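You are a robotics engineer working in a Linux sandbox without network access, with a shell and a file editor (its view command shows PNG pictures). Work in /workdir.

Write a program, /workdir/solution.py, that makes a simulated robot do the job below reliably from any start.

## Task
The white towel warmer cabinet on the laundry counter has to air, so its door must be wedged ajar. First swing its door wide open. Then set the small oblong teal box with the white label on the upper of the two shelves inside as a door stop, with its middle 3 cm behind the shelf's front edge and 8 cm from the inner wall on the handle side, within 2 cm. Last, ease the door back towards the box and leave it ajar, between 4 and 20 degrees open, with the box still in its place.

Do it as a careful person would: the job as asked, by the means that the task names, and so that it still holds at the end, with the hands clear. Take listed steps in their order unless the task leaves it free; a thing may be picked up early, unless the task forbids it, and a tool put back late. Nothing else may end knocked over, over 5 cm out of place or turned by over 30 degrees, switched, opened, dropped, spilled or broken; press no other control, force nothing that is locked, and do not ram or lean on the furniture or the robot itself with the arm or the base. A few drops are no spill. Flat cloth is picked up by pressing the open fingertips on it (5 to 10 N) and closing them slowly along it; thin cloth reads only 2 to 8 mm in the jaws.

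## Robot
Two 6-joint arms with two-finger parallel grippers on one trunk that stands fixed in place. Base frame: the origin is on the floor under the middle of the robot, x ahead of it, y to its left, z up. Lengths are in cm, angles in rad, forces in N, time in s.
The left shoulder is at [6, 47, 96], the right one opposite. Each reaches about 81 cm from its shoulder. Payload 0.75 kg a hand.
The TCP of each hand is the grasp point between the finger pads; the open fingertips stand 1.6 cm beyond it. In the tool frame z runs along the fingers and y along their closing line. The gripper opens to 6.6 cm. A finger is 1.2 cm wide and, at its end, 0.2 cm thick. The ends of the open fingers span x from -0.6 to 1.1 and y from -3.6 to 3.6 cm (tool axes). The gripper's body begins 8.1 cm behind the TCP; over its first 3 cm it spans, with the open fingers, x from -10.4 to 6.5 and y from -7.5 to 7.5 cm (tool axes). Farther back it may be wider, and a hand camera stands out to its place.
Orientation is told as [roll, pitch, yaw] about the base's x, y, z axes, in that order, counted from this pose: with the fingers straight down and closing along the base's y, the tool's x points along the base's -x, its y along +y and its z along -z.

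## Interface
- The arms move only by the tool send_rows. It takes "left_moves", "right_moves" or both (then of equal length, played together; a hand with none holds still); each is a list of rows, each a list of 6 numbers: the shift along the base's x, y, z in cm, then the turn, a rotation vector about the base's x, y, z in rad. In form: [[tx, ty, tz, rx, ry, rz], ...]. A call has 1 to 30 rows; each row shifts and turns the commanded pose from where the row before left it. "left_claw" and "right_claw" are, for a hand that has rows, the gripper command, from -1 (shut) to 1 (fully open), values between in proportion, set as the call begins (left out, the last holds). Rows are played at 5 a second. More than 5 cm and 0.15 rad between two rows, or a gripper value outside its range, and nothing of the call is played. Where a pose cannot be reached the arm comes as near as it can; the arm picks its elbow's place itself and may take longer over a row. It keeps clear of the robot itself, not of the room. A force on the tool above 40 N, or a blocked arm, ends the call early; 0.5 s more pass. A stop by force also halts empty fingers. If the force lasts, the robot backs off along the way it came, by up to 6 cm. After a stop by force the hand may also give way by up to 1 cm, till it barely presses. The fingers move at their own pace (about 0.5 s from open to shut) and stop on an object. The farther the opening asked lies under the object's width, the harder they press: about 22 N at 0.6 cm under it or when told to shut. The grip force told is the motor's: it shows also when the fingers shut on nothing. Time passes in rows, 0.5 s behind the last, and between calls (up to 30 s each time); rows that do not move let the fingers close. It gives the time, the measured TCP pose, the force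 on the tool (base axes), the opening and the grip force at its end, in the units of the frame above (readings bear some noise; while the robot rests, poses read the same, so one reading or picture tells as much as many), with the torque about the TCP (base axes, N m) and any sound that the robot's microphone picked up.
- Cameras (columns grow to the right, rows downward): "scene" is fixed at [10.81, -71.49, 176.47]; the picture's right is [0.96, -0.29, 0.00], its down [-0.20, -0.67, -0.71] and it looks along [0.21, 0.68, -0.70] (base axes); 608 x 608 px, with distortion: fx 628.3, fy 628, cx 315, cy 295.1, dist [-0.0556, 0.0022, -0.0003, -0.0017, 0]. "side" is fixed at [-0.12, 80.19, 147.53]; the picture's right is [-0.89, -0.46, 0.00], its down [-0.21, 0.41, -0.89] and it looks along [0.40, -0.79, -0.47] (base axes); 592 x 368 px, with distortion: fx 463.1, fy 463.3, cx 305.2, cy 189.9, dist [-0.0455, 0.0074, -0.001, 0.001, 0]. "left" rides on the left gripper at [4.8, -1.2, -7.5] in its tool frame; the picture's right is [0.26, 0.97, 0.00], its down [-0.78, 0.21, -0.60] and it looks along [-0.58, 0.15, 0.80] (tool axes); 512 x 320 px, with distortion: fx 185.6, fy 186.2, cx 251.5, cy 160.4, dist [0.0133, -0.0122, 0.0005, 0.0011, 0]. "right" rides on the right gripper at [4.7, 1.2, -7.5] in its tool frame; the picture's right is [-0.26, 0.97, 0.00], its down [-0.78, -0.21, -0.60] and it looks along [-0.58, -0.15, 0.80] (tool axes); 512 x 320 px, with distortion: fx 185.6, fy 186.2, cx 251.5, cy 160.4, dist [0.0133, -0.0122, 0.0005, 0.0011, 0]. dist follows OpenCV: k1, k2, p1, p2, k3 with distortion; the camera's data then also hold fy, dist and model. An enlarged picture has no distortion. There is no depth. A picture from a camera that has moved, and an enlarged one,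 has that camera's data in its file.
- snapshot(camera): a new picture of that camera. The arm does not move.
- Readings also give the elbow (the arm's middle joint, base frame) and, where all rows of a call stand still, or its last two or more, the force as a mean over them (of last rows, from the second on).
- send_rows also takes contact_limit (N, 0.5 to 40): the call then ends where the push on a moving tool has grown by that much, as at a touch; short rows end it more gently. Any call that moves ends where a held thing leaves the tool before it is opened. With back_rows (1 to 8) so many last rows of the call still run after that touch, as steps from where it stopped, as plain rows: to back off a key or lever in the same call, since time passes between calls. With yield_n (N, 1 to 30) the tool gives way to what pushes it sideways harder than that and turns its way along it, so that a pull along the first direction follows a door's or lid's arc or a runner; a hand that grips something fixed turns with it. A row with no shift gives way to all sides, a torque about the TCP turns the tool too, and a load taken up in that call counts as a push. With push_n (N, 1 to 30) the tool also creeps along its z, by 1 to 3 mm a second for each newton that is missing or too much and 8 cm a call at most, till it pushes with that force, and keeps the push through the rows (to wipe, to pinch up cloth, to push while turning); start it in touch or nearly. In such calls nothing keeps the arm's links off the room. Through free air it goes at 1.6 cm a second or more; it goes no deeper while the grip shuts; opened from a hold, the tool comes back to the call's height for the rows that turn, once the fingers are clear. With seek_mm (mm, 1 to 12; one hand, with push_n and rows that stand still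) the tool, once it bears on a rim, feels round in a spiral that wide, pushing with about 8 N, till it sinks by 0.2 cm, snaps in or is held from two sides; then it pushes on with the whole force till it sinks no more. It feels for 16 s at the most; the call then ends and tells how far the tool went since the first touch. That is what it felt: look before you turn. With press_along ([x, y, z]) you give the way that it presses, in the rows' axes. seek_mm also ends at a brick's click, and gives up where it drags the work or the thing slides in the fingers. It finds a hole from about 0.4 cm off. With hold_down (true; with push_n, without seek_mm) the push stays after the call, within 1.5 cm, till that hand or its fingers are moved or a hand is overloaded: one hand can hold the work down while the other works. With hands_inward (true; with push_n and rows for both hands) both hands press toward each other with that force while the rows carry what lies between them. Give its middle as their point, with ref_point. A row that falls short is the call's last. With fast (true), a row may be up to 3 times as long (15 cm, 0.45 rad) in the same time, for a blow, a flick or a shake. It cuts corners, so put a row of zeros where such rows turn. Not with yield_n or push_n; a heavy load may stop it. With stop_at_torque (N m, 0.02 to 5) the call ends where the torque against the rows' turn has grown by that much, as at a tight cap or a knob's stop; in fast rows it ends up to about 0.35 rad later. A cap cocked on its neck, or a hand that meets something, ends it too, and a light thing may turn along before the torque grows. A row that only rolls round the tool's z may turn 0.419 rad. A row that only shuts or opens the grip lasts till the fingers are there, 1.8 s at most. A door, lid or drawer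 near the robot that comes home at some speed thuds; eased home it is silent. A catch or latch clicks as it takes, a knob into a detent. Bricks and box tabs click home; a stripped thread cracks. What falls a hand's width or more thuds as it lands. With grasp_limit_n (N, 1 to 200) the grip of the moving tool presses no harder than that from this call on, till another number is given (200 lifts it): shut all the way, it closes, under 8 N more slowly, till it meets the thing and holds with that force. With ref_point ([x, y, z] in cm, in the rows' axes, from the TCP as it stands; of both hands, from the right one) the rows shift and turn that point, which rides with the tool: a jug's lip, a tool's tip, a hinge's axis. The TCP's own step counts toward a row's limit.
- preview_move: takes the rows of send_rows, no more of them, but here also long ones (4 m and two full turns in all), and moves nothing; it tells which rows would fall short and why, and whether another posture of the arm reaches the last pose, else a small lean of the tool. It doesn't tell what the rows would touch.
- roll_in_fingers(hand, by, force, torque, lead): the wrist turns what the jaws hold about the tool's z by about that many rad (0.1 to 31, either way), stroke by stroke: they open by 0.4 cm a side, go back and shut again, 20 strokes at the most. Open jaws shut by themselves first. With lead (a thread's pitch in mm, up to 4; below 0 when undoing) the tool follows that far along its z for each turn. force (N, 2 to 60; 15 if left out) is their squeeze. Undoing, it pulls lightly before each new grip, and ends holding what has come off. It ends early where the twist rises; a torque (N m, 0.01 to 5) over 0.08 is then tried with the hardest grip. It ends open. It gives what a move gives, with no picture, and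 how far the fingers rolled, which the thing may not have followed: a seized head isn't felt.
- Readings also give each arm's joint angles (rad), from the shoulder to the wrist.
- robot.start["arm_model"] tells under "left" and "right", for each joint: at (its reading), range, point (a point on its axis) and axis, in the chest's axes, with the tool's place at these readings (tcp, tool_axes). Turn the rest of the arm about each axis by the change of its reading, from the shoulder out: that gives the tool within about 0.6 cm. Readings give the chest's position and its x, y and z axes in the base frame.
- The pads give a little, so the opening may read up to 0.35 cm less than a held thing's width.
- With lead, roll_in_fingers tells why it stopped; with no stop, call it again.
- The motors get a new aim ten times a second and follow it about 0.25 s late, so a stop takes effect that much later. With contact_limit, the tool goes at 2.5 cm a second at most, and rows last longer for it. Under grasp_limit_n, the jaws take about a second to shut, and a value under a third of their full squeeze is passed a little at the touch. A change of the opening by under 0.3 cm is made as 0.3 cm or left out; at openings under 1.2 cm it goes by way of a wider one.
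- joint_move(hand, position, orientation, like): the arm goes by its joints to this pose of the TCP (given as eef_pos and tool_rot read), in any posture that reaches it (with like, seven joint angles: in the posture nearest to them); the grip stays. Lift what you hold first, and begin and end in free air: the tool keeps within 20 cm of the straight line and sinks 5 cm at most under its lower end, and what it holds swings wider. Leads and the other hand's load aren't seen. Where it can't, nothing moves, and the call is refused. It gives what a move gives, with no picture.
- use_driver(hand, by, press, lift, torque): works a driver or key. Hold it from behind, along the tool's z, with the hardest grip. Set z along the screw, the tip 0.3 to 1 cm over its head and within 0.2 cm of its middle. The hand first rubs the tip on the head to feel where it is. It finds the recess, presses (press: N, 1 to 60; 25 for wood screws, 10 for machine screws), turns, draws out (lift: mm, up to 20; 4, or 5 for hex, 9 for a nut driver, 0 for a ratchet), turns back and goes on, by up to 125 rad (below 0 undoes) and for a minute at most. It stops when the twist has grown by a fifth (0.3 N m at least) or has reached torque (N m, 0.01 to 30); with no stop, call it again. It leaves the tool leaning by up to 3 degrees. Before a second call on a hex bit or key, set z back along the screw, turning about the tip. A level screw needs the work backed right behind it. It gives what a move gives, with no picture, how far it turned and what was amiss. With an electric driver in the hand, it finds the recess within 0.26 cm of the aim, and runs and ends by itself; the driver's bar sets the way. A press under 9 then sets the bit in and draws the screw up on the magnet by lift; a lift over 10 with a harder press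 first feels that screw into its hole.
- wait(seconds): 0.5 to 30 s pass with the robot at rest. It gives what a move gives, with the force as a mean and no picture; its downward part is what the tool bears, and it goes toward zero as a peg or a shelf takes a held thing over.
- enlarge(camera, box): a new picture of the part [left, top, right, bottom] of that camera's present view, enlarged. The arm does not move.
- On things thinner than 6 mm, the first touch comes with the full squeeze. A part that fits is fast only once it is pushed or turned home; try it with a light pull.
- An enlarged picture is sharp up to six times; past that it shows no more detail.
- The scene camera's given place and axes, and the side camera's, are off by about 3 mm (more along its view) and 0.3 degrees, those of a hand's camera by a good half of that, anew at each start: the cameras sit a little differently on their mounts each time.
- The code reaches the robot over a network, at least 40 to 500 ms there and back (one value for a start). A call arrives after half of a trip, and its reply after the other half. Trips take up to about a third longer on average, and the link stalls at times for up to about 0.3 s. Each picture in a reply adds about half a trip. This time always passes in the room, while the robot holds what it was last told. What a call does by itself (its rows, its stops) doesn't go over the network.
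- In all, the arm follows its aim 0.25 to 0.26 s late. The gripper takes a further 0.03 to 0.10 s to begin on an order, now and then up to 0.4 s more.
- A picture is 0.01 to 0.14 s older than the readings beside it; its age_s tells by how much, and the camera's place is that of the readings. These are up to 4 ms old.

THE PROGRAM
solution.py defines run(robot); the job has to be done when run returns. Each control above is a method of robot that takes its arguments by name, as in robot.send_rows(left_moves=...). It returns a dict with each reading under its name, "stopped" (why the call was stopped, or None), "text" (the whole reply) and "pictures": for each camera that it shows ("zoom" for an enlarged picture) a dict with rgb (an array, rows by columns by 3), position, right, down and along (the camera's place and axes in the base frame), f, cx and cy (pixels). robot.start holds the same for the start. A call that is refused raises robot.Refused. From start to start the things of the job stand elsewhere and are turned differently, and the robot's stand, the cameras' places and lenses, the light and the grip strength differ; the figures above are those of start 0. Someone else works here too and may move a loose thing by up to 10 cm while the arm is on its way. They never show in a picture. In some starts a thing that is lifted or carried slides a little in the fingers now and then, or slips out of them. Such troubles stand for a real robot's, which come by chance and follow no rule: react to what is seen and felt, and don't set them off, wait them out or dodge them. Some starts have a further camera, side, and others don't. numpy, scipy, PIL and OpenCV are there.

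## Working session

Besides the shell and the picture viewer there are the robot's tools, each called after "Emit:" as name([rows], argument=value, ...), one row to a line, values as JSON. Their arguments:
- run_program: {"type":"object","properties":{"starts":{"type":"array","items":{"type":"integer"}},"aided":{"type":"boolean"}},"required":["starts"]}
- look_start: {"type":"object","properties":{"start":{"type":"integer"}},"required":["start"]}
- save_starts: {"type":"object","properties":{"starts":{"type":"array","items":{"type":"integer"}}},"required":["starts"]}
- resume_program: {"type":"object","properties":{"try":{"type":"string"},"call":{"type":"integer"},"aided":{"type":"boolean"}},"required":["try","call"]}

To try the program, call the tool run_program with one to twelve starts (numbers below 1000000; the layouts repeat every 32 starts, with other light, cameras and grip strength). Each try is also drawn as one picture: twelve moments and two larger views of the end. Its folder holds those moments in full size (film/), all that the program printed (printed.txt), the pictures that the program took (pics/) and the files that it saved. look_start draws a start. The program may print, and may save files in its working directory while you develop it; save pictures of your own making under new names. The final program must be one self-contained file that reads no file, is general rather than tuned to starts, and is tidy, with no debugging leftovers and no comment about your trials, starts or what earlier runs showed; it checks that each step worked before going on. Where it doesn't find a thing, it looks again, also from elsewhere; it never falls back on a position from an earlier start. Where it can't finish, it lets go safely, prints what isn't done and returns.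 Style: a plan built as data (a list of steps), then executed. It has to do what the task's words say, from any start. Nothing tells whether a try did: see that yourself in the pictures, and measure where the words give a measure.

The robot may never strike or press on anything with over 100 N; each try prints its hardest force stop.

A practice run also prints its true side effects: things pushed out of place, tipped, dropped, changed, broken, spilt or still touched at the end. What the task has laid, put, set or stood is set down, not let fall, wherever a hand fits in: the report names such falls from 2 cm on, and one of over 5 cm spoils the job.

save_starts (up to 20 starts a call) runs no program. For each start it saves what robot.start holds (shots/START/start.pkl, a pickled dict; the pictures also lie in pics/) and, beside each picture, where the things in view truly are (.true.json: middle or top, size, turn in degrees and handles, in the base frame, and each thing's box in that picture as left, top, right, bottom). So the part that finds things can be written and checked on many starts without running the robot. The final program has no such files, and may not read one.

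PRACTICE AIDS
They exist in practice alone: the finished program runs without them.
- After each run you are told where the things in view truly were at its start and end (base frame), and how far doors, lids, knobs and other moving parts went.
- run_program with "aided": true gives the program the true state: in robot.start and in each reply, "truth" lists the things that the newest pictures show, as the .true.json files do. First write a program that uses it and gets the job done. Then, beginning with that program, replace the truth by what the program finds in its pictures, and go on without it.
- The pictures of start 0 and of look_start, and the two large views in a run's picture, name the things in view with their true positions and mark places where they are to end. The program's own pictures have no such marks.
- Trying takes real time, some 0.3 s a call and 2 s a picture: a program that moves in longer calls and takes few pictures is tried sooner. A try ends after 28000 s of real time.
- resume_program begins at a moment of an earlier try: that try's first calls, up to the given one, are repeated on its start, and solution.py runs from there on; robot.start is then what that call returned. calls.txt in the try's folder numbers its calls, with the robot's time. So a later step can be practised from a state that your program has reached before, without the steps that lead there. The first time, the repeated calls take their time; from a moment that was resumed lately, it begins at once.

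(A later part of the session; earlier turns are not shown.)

Emit:
run_program(starts=[7008,7009,7010,7011,7012,7013,7014,7015,7016,7017,7018,7019])

```text
start 7008: the program ran to its end; ended at 178 s after 89 calls; force stops 0; side effects: none; picture: runs/043_start7008/film.png
truly, at the start (base frame, cm): towel warmer door middle [61.3, 23.9, 100.9], turned to 0.0 degrees (shut 0.0, open 110.0); slide box middle [44.0, -0.8, 83.7], turned -90.0 degrees
truly, at the end (base frame, cm): towel warmer door middle [57.4, 24.0, 100.9], turned to 10.7 degrees (shut 0.0, open 110.0); slide box middle [66.9, 13.5, 103.5], turned -91.0 degrees; top towel warmer shelf top [75.8, 24.0, 100.8], turned -90.0 degrees; dish cloth middle [77.1, 23.8, 115.1], its own corners [[67.7, 33.7, 115.1], [67.1, 14.9, 115.1], [86.0, 14.3, 115.2], [86.5, 33.0, 115.2]], 100% lying open
truly, parts that move: towel warmer door turns from 0 (shut) to 110 (open) degrees: 0 at the start, 0 to 95.9 on the way, 10.7 at the end; towel warmer switch turns from -7 (shut) to 7 (open) degrees: -7 at the start, -7 to -7 on the way, -7 at the end; cleaning top drawer slides from 0 (shut) to 360 (open) mm: 0 at the start, 0 to 0 on the way, 0 at the end
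done: find the cabinet
done: pull the door open by its handle
done: swing the door wide open
done: look into the open cabinet
done: find the box
done: pick up the box
done: set the box on the upper shelf
done: have the door wide open
done: check the box's place
done: ease the door back until it is ajar
done: check the door and the box through the gap
done: clear the hands

start 7009: the program ran to its end; ended at 225 s after 105 calls; force stops 0; side effects: none; picture: runs/043_start7009/film.png
truly, at the start (base frame, cm): towel warmer door middle [66.3, -6.1, 100.9], turned to 0.0 degrees (shut 0.0, open 110.0); slide box middle [48.3, -30.3, 83.7], turned -90.0 degrees
truly, at the end (base frame, cm): towel warmer door middle [62.2, -6.0, 100.9], turned to 11.4 degrees (shut 0.0, open 110.0); slide box middle [71.7, -15.9, 103.5], turned -85.0 degrees
truly, parts that move: towel warmer door turns from 0 (shut) to 110 (open) degrees: 0 at the start, 0 to 96.3 on the way, 11.4 at the end; towel warmer switch turns from -7 (shut) to 7 (open) degrees: -7 at the start, -7 to -7 on the way, -7 at the end; cleaning top drawer slides from 0 (shut) to 360 (open) mm: 0 at the start, 0 to 0 on the way, 0 at the end
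done: find the cabinet
done: pull the door open by its handle
done: swing the door wide open
done: look into the open cabinet
done: find the box
done: pick up the box
done: set the box on the upper shelf
done: have the door wide open
done: check the box's place
done: ease the door back until it is ajar
done: check the door and the box through the gap
done: clear the hands

start 7010: the program ran to its end; ended at 202 s after 97 calls; force stops 0; side effects: none; picture: runs/043_start7010/film.png
truly, at the start (base frame, cm): towel warmer door middle [61.3, -1.1, 100.9], turned to 0.0 degrees (shut 0.0, open 110.0); slide box middle [44.2, -27.8, 83.7], turned -90.0 degrees
truly, at the end (base frame, cm): towel warmer door middle [57.3, -1.0, 100.9], turned to 10.9 degrees (shut 0.0, open 110.0); slide box middle [66.8, -11.2, 103.5], turned -86.0 degrees; wrapped soap middle [60.0, -46.3, 82.4], turned -180.0 degrees; towel warmer switch middle [61.4, -16.0, 84.4], turned to -7.0 degrees (shut -7.0, open 7.0)
truly, parts that move: towel warmer door turns from 0 (shut) to 110 (open) degrees: 0 at the start, 0 to 96.4 on the way, 10.9 at the end; towel warmer switch turns from -7 (shut) to 7 (open) degrees: -7 at the start, -7 to -7 on the way, -7 at the end; cleaning top drawer slides from 0 (shut) to 360 (open) mm: 0 at the start, 0 to 0 on the way, 0 at the end
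done: find the cabinet
done: pull the door open by its handle
done: swing the door wide open
done: look into the open cabinet
done: find the box
done: pick up the box
done: set the box on the upper shelf
done: have the door wide open
done: check the box's place
done: ease the door back until it is ajar
done: check the door and the box through the gap
done: clear the hands

start 7011: the program ran to its end; ended at 308 s after 133 calls; force stops 0; side effects: none; picture: runs/043_start7011/film.png
truly, at the start (base frame, cm): towel warmer door middle [61.3, -1.1, 100.9], turned to 0.0 degrees (shut 0.0, open 110.0); slide box middle [45.5, -28.1, 83.7], turned -90.0 degrees
truly, at the end (base frame, cm): towel warmer door middle [57.3, -1.0, 100.9], turned to 11.1 degrees (shut 0.0, open 110.0); slide box middle [66.6, -11.0, 103.5], turned -84.0 degrees; wrapped soap middle [61.2, -47.0, 82.4], turned 180.0 degrees; towel warmer switch middle [61.3, -16.0, 84.4], turned to -7.0 degrees (shut -7.0, open 7.0)
truly, parts that move: towel warmer door turns from 0 (shut) to 110 (open) degrees: 0 at the start, 0 to 96.3 on the way, 11.1 at the end; towel warmer switch turns from -7 (shut) to 7 (open) degrees: -7 at the start, -7 to -7 on the way, -7 at the end; cleaning top drawer slides from 0 (shut) to 360 (open) mm: 0 at the start, 0 to 0 on the way, 0 at the end; mending top drawer slides from 0 (shut) to 360 (open) mm: 0 at the start, 0 to 0 on the way, 0 at the end
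done: find the cabinet
done: pull the door open by its handle
done: swing the door wide open
done: look into the open cabinet
done: find the box
did not work: pick up the box
done: find the box
done: pick up the box
did not work: set the box on the upper shelf
done: find the box
done: pick up the box
done: set the box on the upper shelf
done: have the door wide open
done: check the box's place
done: ease the door back until it is ajar
done: check the door and the box through the gap
done: clear the hands

start 7012: the program ran to its end; ended at 219 s after 100 calls; force stops 0; side effects: none; picture: runs/043_start7012/film.png
truly, at the start (base frame, cm): towel warmer door middle [61.3, -1.1, 100.9], turned to 0.0 degrees (shut 0.0, open 110.0); slide box middle [43.6, -26.9, 83.7], turned -90.0 degrees
truly, at the end (base frame, cm): towel warmer door middle [57.2, -1.0, 100.9], turned to 11.2 degrees (shut 0.0, open 110.0); slide box middle [66.6, -11.3, 103.5], turned -89.0 degrees; wrapped soap middle [60.0, -45.4, 82.4], turned 180.0 degrees; towel warmer switch middle [61.3, -16.0, 84.4], turned to -7.0 degrees (shut -7.0, open 7.0)
truly, parts that move: towel warmer door turns from 0 (shut) to 110 (open) degrees: 0 at the start, 0 to 95.9 on the way, 11.2 at the end; towel warmer switch turns from -7 (shut) to 7 (open) degrees: -7 at the start, -7 to -7 on the way, -7 at the end; cleaning top drawer slides from 0 (shut) to 360 (open) mm: 0 at the start, 0 to 0 on the way, 0 at the end
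done: find the cabinet
done: pull the door open by its handle
done: swing the door wide open
done: look into the open cabinet
done: find the box
done: pick up the box
done: set the box on the upper shelf
done: have the door wide open
done: check the box's place
done: ease the door back until it is ajar
done: check the door and the box through the gap
done: clear the hands

start 7013: the program ran to its end; ended at 279 s after 138 calls; force stops 0; side effects: none; picture: runs/043_start7013/film.png
truly, at the start (base frame, cm): towel warmer door middle [61.3, 23.9, 100.9], turned to 0.0 degrees (shut 0.0, open 110.0); slide box middle [45.7, -3.4, 83.7], turned -90.0 degrees
truly, at the end (base frame, cm): towel warmer door middle [57.4, 24.0, 100.9], turned to 10.8 degrees (shut 0.0, open 110.0); slide box middle [66.9, 13.9, 103.5], turned -90.0 degrees; top towel warmer shelf top [75.8, 24.0, 100.8], turned -90.0 degrees; wrapped soap middle [60.0, -22.0, 82.4], turned -180.0 degrees; towel warmer switch middle [61.4, 9.0, 84.4], turned to -7.0 degrees (shut -7.0, open 7.0); dish cloth middle [77.1, 23.8, 115.1], its own corners [[67.7, 33.7, 115.1], [67.1, 14.9, 115.1], [86.0, 14.3, 115.2], [86.5, 33.0, 115.2]], 100% lying open; towel warmer plug middle [93.8, -4.0, 101.0], turned -90.0 degrees
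truly, parts that move: towel warmer door turns from 0 (shut) to 110 (open) degrees: 0 at the start, 0 to 96.5 on the way, 10.8 at the end; towel warmer switch turns from -7 (shut) to 7 (open) degrees: -7 at the start, -7 to -7 on the way, -7 at the end; cleaning top drawer slides from 0 (shut) to 360 (open) mm: 0 at the start, 0 to 0 on the way, 0 at the end
done: find the cabinet
done: pull the door open by its handle
done: swing the door wide open
done: look into the open cabinet
done: find the box
done: pick up the box
did not work: set the box on the upper shelf
done: find the box
done: pick up the box
did not work: set the box on the upper shelf
done: find the box
done: pick up the box
done: set the box on the upper shelf
done: have the door wide open
done: check the box's place
done: ease the door back until it is ajar
done: check the door and the box through the gap
done: clear the hands

start 7014: the program ran to its end; ended at 223 s after 100 calls; force stops 0; side effects: none; picture: runs/043_start7014/film.png
truly, at the start (base frame, cm): towel warmer door middle [61.3, -1.1, 100.9], turned to 0.0 degrees (shut 0.0, open 110.0); slide box middle [44.1, -26.3, 83.7], turned -90.0 degrees
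truly, at the end (base frame, cm): towel warmer door middle [57.2, -1.0, 100.9], turned to 11.2 degrees (shut 0.0, open 110.0); slide box middle [66.8, -11.1, 103.5], turned -85.0 degrees; wrapped soap middle [60.0, -48.9, 82.4], turned -180.0 degrees; towel warmer switch middle [61.4, -16.0, 84.4], turned to -7.0 degrees (shut -7.0, open 7.0)
truly, parts that move: towel warmer door turns from 0 (shut) to 110 (open) degrees: 0 at the start, 0 to 95.9 on the way, 11.2 at the end; towel warmer switch turns from -7 (shut) to 7 (open) degrees: -7 at the start, -7 to -7 on the way, -7 at the end; cleaning top drawer slides from 0 (shut) to 360 (open) mm: 0 at the start, 0 to 0 on the way, 0 at the end
done: find the cabinet
done: pull the door open by its handle
done: swing the door wide open
done: look into the open cabinet
done: find the box
done: pick up the box
done: set the box on the upper shelf
done: have the door wide open
done: check the box's place
done: ease the door back until it is ajar
done: check the door and the box through the gap
done: clear the hands

start 7015: the program ran to its end; ended at 191 s after 91 calls; force stops 0; side effects: none; picture: runs/043_start7015/film.png
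truly, at the start (base frame, cm): towel warmer door middle [61.3, 23.9, 100.9], turned to 0.0 degrees (shut 0.0, open 110.0); slide box middle [44.8, -2.2, 83.7], turned -90.0 degrees
truly, at the end (base frame, cm): towel warmer door middle [57.3, 24.0, 100.9], turned to 11.0 degrees (shut 0.0, open 110.0); slide box middle [67.1, 14.0, 103.5], turned -90.0 degrees; top towel warmer shelf top [75.8, 24.0, 100.8], turned -90.0 degrees; dish cloth middle [77.1, 23.8, 115.1], its own corners [[67.7, 33.7, 115.1], [67.1, 14.9, 115.1], [86.0, 14.3, 115.2], [86.5, 33.0, 115.2]], 100% lying open
truly, parts that move: towel warmer door turns from 0 (shut) to 110 (open) degrees: 0 at the start, 0 to 96.7 on the way, 11 at the end; towel warmer switch turns from -7 (shut) to 7 (open) degrees: -7 at the start, -7 to -7 on the way, -7 at the end; cleaning top drawer slides from 0 (shut) to 360 (open) mm: 0 at the start, 0 to 0 on the way, 0 at the end
done: find the cabinet
done: pull the door open by its handle
done: swing the door wide open
done: look into the open cabinet
done: find the box
done: pick up the box
done: set the box on the upper shelf
done: have the door wide open
done: check the box's place
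done: ease the door back until it is ajar
done: check the door and the box through the gap
done: clear the hands

start 7016: the program ran to its end; ended at 205 s after 92 calls; force stops 0; side effects: none; picture: runs/043_start7016/film.png
truly, at the start (base frame, cm): towel warmer door middle [66.3, 23.9, 100.9], turned to 0.0 degrees (shut 0.0, open 110.0); slide box middle [49.1, -2.7, 83.7], turned -90.0 degrees
truly, at the end (base frame, cm): towel warmer door middle [62.4, 24.0, 100.9], turned to 10.8 degrees (shut 0.0, open 110.0); slide box middle [71.6, 13.8, 103.5], turned -99.0 degrees; top towel warmer shelf top [80.8, 24.0, 100.8], turned -90.0 degrees; dish cloth middle [82.1, 23.8, 115.1], its own corners [[72.7, 33.7, 115.1], [72.1, 14.9, 115.1], [91.0, 14.3, 115.2], [91.5, 33.0, 115.2]], 100% lying open
truly, parts that move: towel warmer door turns from 0 (shut) to 110 (open) degrees: 0 at the start, 0 to 95.9 on the way, 10.8 at the end; towel warmer switch turns from -7 (shut) to 7 (open) degrees: -7 at the start, -7 to -7 on the way, -7 at the end; cleaning top drawer slides from 0 (shut) to 360 (open) mm: 0 at the start, 0 to 0 on the way, 0 at the end
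done: find the cabinet
done: pull the door open by its handle
done: swing the door wide open
done: look into the open cabinet
done: find the box
done: pick up the box
done: set the box on the upper shelf
done: have the door wide open
done: check the box's place
done: ease the door back until it is ajar
done: check the door and the box through the gap
done: clear the hands

start 7017: the program ran to its end; ended at 191 s after 89 calls; force stops 0; side effects: none; picture: runs/043_start7017/film.png
truly, at the start (base frame, cm): towel warmer door middle [61.3, 23.9, 100.9], turned to 0.0 degrees (shut 0.0, open 110.0); slide box middle [45.7, -2.8, 83.7], turned -90.0 degrees
truly, at the end (base frame, cm): towel warmer door middle [57.3, 24.0, 100.9], turned to 11.0 degrees (shut 0.0, open 110.0); slide box middle [66.8, 13.9, 103.5], turned -88.0 degrees; top towel warmer shelf top [75.8, 24.0, 100.8], turned -90.0 degrees; dish cloth middle [77.1, 23.8, 115.1], its own corners [[67.7, 33.7, 115.1], [67.1, 14.9, 115.1], [86.0, 14.3, 115.2], [86.5, 33.0, 115.2]], 100% lying open
truly, parts that move: towel warmer door turns from 0 (shut) to 110 (open) degrees: 0 at the start, 0 to 95.1 on the way, 11 at the end; towel warmer switch turns from -7 (shut) to 7 (open) degrees: -7 at the start, -7 to -7 on the way, -7 at the end; cleaning top drawer slides from 0 (shut) to 360 (open) mm: 0 at the start, 0 to 0 on the way, 0 at the end
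done: find the cabinet
done: pull the door open by its handle
done: swing the door wide open
done: look into the open cabinet
done: find the box
done: pick up the box
done: set the box on the upper shelf
done: have the door wide open
done: check the box's place
done: ease the door back until it is ajar
done: check the door and the box through the gap
done: clear the hands

start 7018: the program ran to its end; ended at 232 s after 100 calls; force stops 0; side effects: none; picture: runs/043_start7018/film.png
truly, at the start (base frame, cm): towel warmer door middle [61.3, -1.1, 100.9], turned to 0.0 degrees (shut 0.0, open 110.0); slide box middle [45.9, -28.7, 83.7], turned -90.0 degrees
truly, at the end (base frame, cm): towel warmer door middle [57.2, -1.0, 100.9], turned to 11.2 degrees (shut 0.0, open 110.0); slide box middle [66.8, -11.4, 103.5], turned -91.0 degrees; wrapped soap middle [58.7, -47.0, 82.4], turned 180.0 degrees; towel warmer switch middle [61.3, -16.0, 84.4], turned to -7.0 degrees (shut -7.0, open 7.0)
truly, parts that move: towel warmer door turns from 0 (shut) to 110 (open) degrees: 0 at the start, 0 to 95.4 on the way, 11.2 at the end; towel warmer switch turns from -7 (shut) to 7 (open) degrees: -7 at the start, -7 to -7 on the way, -7 at the end; cleaning top drawer slides from 0 (shut) to 360 (open) mm: 0 at the start, 0 to 0 on the way, 0 at the end
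done: find the cabinet
done: pull the door open by its handle
done: swing the door wide open
done: look into the open cabinet
done: find the box
done: pick up the box
done: set the box on the upper shelf
done: have the door wide open
done: check the box's place
done: ease the door back until it is ajar
done: check the door and the box through the gap
done: clear the hands

start 7019: the program ran to its end; ended at 192 s after 92 calls; force stops 0; side effects: none; picture: runs/043_start7019/film.png
truly, at the start (base frame, cm): towel warmer door middle [61.3, -1.1, 100.9], turned to 0.0 degrees (shut 0.0, open 110.0); slide box middle [43.7, -25.9, 83.7], turned -90.0 degrees
truly, at the end (base frame, cm): towel warmer door middle [57.3, -1.0, 100.9], turned to 10.9 degrees (shut 0.0, open 110.0); slide box middle [66.7, -11.0, 103.5], turned -86.0 degrees; wrapped soap middle [60.0, -48.4, 82.4], turned -180.0 degrees; towel warmer switch middle [61.4, -16.0, 84.4], turned to -7.0 degrees (shut -7.0, open 7.0); dish cloth middle [77.1, -1.2, 115.1], its own corners [[67.7, 8.7, 115.1], [67.1, -10.1, 115.1], [86.0, -10.7, 115.2], [86.5, 8.0, 115.2]], 100% lying open
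truly, parts that move: towel warmer door turns from 0 (shut) to 110 (open) degrees: 0 at the start, 0 to 96.6 on the way, 10.9 at the end; towel warmer switch turns from -7 (shut) to 7 (open) degrees: -7 at the start, -7 to -7 on the way, -7 at the end; cleaning top drawer slides from 0 (shut) to 360 (open) mm: 0 at the start, 0 to 0 on the way, 0 at the end
done: find the cabinet
done: pull the door open by its handle
done: swing the door wide open
done: look into the open cabinet
done: find the box
done: pick up the box
done: set the box on the upper shelf
done: have the door wide open
done: check the box's place
done: ease the door back until it is ajar
done: check the door and the box through the gap
done: clear the hands
```

View /workdir/runs/043_start7013/film.png

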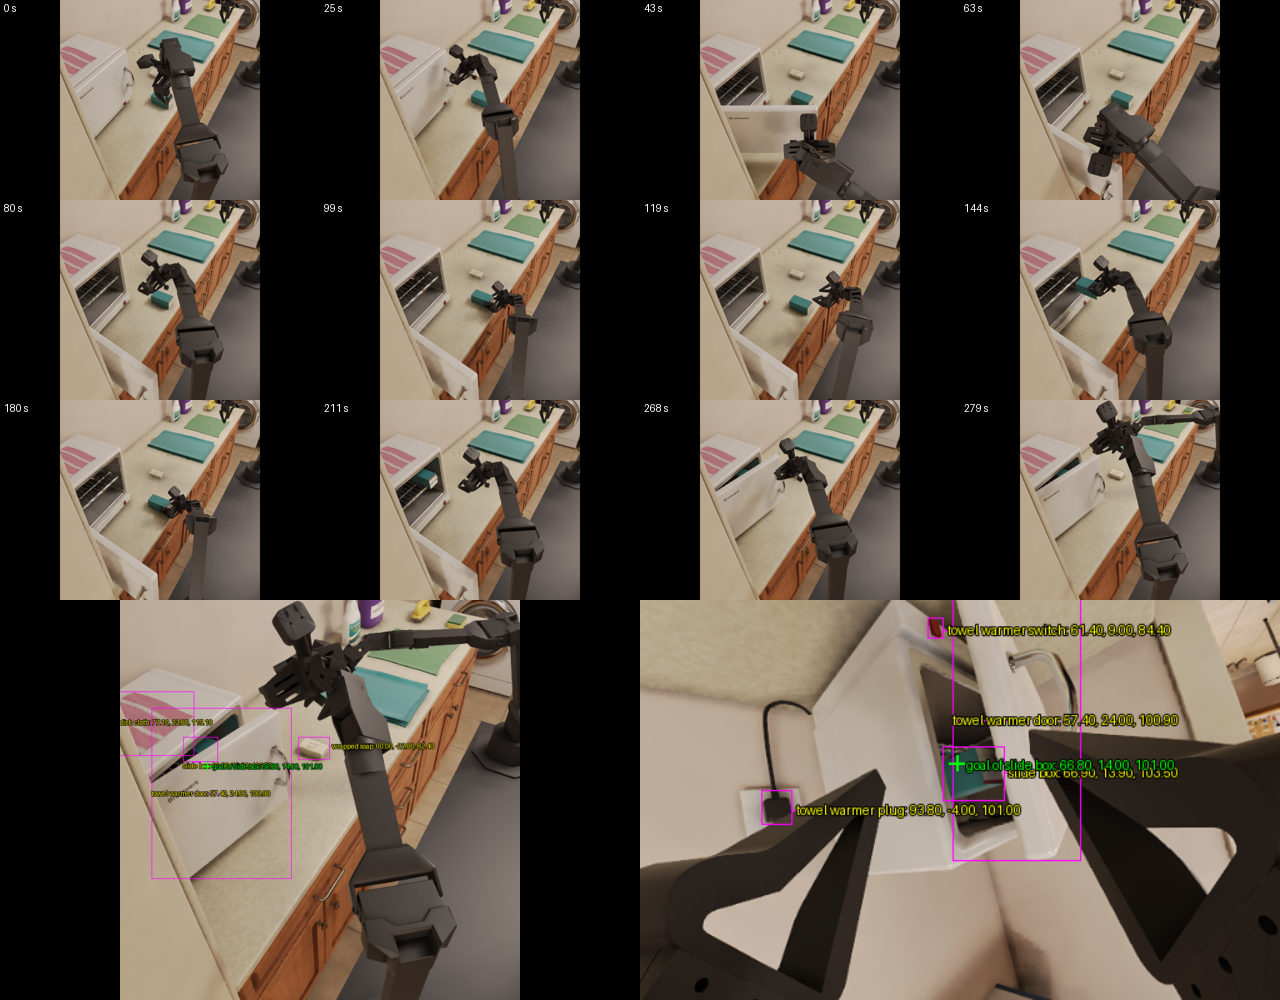

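View /workdir/runs/043_start7011/film.png

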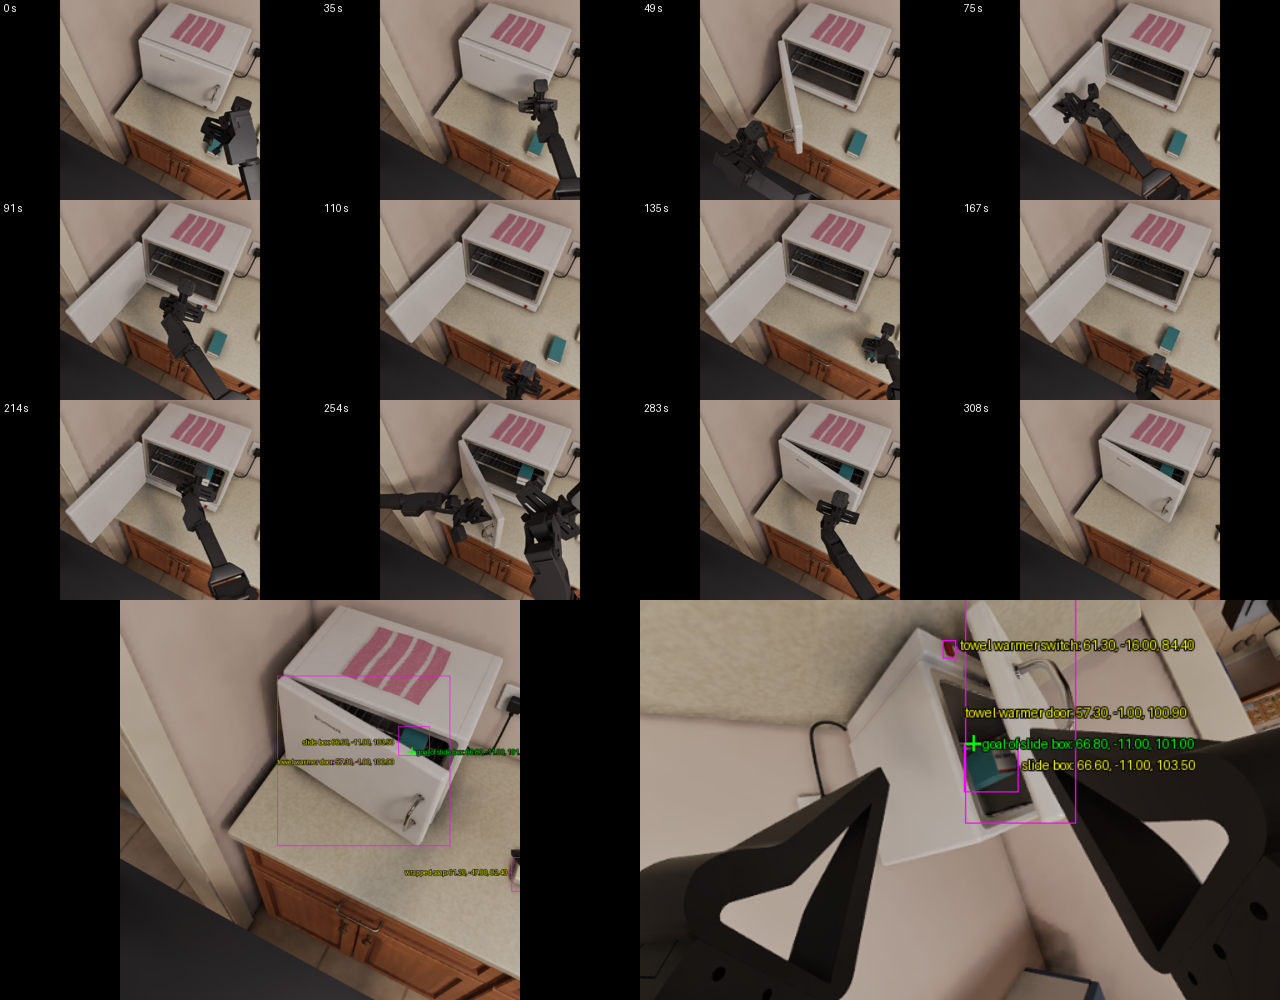

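```bash
cd /workdir; ls runs/043_start7013; sed -n 45,115p runs/043_start7013/calls.txt | cut -c1-220; cat runs/043_start7013/printed.txt | tail -5
```

```text
calls.txt
film
film.png
pics
printed.txt
solution.py
45 92.5 s snapshot
46 95.3 s send_rows
47 96.8 s send_rows
48 98.8 s send_rows
49 98.8 s snapshot
50 100.7 s send_rows
51 100.8 s snapshot
52 105.6 s send_rows
53 106.6 s send_rows
54 106.6 s snapshot
55 108.0 s snapshot
56 111.7 s send_rows
57 114.8 s send_rows
58 116.7 s send_rows
59 119.3 s send_rows
60 119.3 s snapshot
61 119.4 s snapshot
62 124.4 s send_rows
63 124.4 s snapshot
64 127.8 s send_rows
65 127.8 s snapshot
66 130.8 s send_rows
67 130.8 s snapshot
68 133.8 s send_rows
69 135.5 s send_rows
70 137.5 s send_rows
71 137.5 s snapshot
72 139.4 s send_rows
73 139.4 s snapshot
74 144.1 s send_rows
75 144.8 s send_rows
76 145.6 s send_rows
77 145.6 s snapshot
78 147.0 s snapshot
79 151.0 s send_rows
80 156.4 s send_rows
81 158.4 s send_rows
82 160.9 s send_rows
83 161.0 s snapshot
84 161.1 s snapshot
85 166.2 s send_rows
86 166.3 s snapshot
87 169.5 s send_rows
88 169.6 s snapshot
89 172.7 s send_rows
90 172.7 s snapshot
91 176.0 s send_rows
92 177.7 s send_rows
93 179.7 s send_rows
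94 179.7 s snapshot
95 181.6 s send_rows
96 181.6 s snapshot
97 186.3 s send_rows
98 187.2 s send_rows
99 188.0 s send_rows
100 188.0 s snapshot
101 190.8 s send_rows
102 194.2 s send_rows
103 194.2 s snapshot
104 196.3 s send_rows
105 197.3 s send_rows
106 197.3 s snapshot
107 199.7 s send_rows
108 200.6 s send_rows
109 201.4 s send_rows
110 204.2 s send_rows
111 206.7 s send_rows
112 208.1 s send_rows
113 209.8 s send_rows
114 209.8 s snapshot
115 211.1 s snapshot
done: have the door wide open
done: check the box's place
done: ease the door back until it is ajar
done: check the door and the box through the gap
done: clear the hands
```

```bash
cd /workdir; ls runs/043_start7013/pics | grep png | tr '\n' ' '; echo; ls runs/043_start7011/pics | grep png | tr '\n' ' '; echo; sed -n 45,100p runs/043_start7011/calls.txt | tr '\n' ';'; cat mont.py
```

```text
000_left.png 000_right.png 000_scene.png 000_side.png 001_scene.png 002_side.png 003_left.png 004_right.png 007_left.png 009_left.png 011_left.png 024_scene.png 025_side.png 033_scene.png 034_side.png 037_scene.png 038_side.png 043_left.png 044_scene.png 045_side.png 046_scene.png 047_side.png 050_left.png 052_left.png 055_left.png 060_left.png 062_left.png 066_left.png 067_left.png 074_scene.png 075_side.png 077_left.png 080_left.png 082_left.png 087_left.png 089_left.png 094_left.png 095_left.png 101_scene.png 102_side.png 104_left.png 107_left.png 109_left.png 114_left.png 116_left.png 120_left.png 124_left.png 127_left.png 136_left.png 137_scene.png 138_side.png 150_scene.png 151_side.png 154_scene.png 155_side.png 158_right.png 159_scene.png 160_side.png 161_scene.png 162_side.png 
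000_left.png 000_right.png 000_scene.png 000_side.png 001_scene.png 002_side.png 003_left.png 004_right.png 007_right.png 009_right.png 012_right.png 024_scene.png 025_side.png 034_scene.png 035_side.png 039_scene.png 040_side.png 044_right.png 045_scene.png 046_side.png 047_scene.png 048_side.png 051_right.png 053_right.png 056_scene.png 057_side.png 060_right.png 062_right.png 065_right.png 070_right.png 072_right.png 073_right.png 077_right.png 079_right.png 085_scene.png 086_side.png 088_right.png 091_right.png 093_right.png 098_right.png 100_right.png 107_right.png 109_right.png 113_right.png 120_right.png 121_scene.png 122_side.png 132_scene.png 133_side.png 135_scene.png 136_side.png 144_scene.png 145_side.png 148_scene.png 149_side.png 153_right.png 154_scene.png 155_side.png 157_scene.png 158_side.png 
45 110.9 s snapshot;46 119.2 s send_rows;47 119.5 s snapshot;48 122.9 s send_rows;49 123.2 s snapshot;50 126.5 s send_rows;51 127.0 s snapshot;52 130.8 s send_rows;53 132.9 s send_rows;54 135.3 s send_rows;55 135.7 s snapshot;56 138.1 s send_rows;57 138.5 s snapshot;58 140.6 s snapshot;59 144.7 s send_rows;60 146.0 s send_rows;61 146.4 s snapshot;62 149.5 s send_rows;63 149.8 s snapshot;64 152.4 s send_rows;65 153.8 s send_rows;66 156.0 s send_rows;67 158.7 s send_rows;68 159.0 s snapshot;69 159.6 s snapshot;70 167.1 s send_rows;71 167.4 s snapshot;72 171.0 s send_rows;73 171.3 s snapshot;74 174.5 s send_rows;75 174.9 s snapshot;76 178.5 s send_rows;77 180.5 s send_rows;78 182.8 s send_rows;79 183.1 s snapshot;80 185.2 s send_rows;81 185.6 s snapshot;82 190.7 s send_rows;83 191.8 s send_rows;84 193.0 s send_rows;85 194.0 s send_rows;86 195.1 s send_rows;87 195.5 s snapshot;88 200.5 s send_rows;89 200.9 s snapshot;90 203.5 s send_rows;91 204.8 s send_rows;92 205.1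 s snapshot;93 207.7 s send_rows;94 208.8 s send_rows;95 211.1 s send_rows;96 213.7 s send_rows;97 215.9 s send_rows;98 216.3 s snapshot;99 218.0 s snapshot;100 218.6 s snapshot;import cv2,numpy as np,sys
def mont(files,out,cols=4,w=480,labels=None):
    ims=[]
    for k,f in enumerate(files):
        im=cv2.imread(f) if isinstance(f,str) else f
        s=w/im.shape[1]; im=cv2.resize(im,None,fx=s,fy=s,interpolation=cv2.INTER_AREA if s<1 else cv2.INTER_CUBIC)
        lab=labels[k] if labels else (f if isinstance(f,str) else str(k))
        cv2.putText(im,str(lab)[-40:],(3,14),0,0.45,(0,255,255),1)
        ims.append(im)
    rows=[]
    for r in range(0,len(ims),cols):
        rr=ims[r:r+cols];H=max(i.shape[0] for i in rr)
        row=np.zeros((H,w*cols,3),np.uint8)
        for k,i in enumerate(rr): row[:i.shape[0],k*w:k*w+i.shape[1]]=i[:,:w]
        rows.append(row)
    cv2.imwrite(out,np.vstack(rows))
if __name__=='__main__':
    mont(sys.argv[4:],sys.argv[1],int(sys.argv[2]),int(sys.argv[3]))
```

```bash
cd /workdir; a=runs/043_start7013/pics; b=runs/043_start7011/pics; python mont.py v/m.png 4 400 $a/060_left.png $a/062_left.png $a/066_left.png $a/067_left.png $a/087_left.png $a/089_left.png $a/094_left.png $a/095_left.png $b/051_right.png $b/053_right.png $b/060_right.png $b/070_right.png $b/072_right.png $b/073_right.png $b/077_right.png $b/079_right.png
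```

```text
(no output)
```

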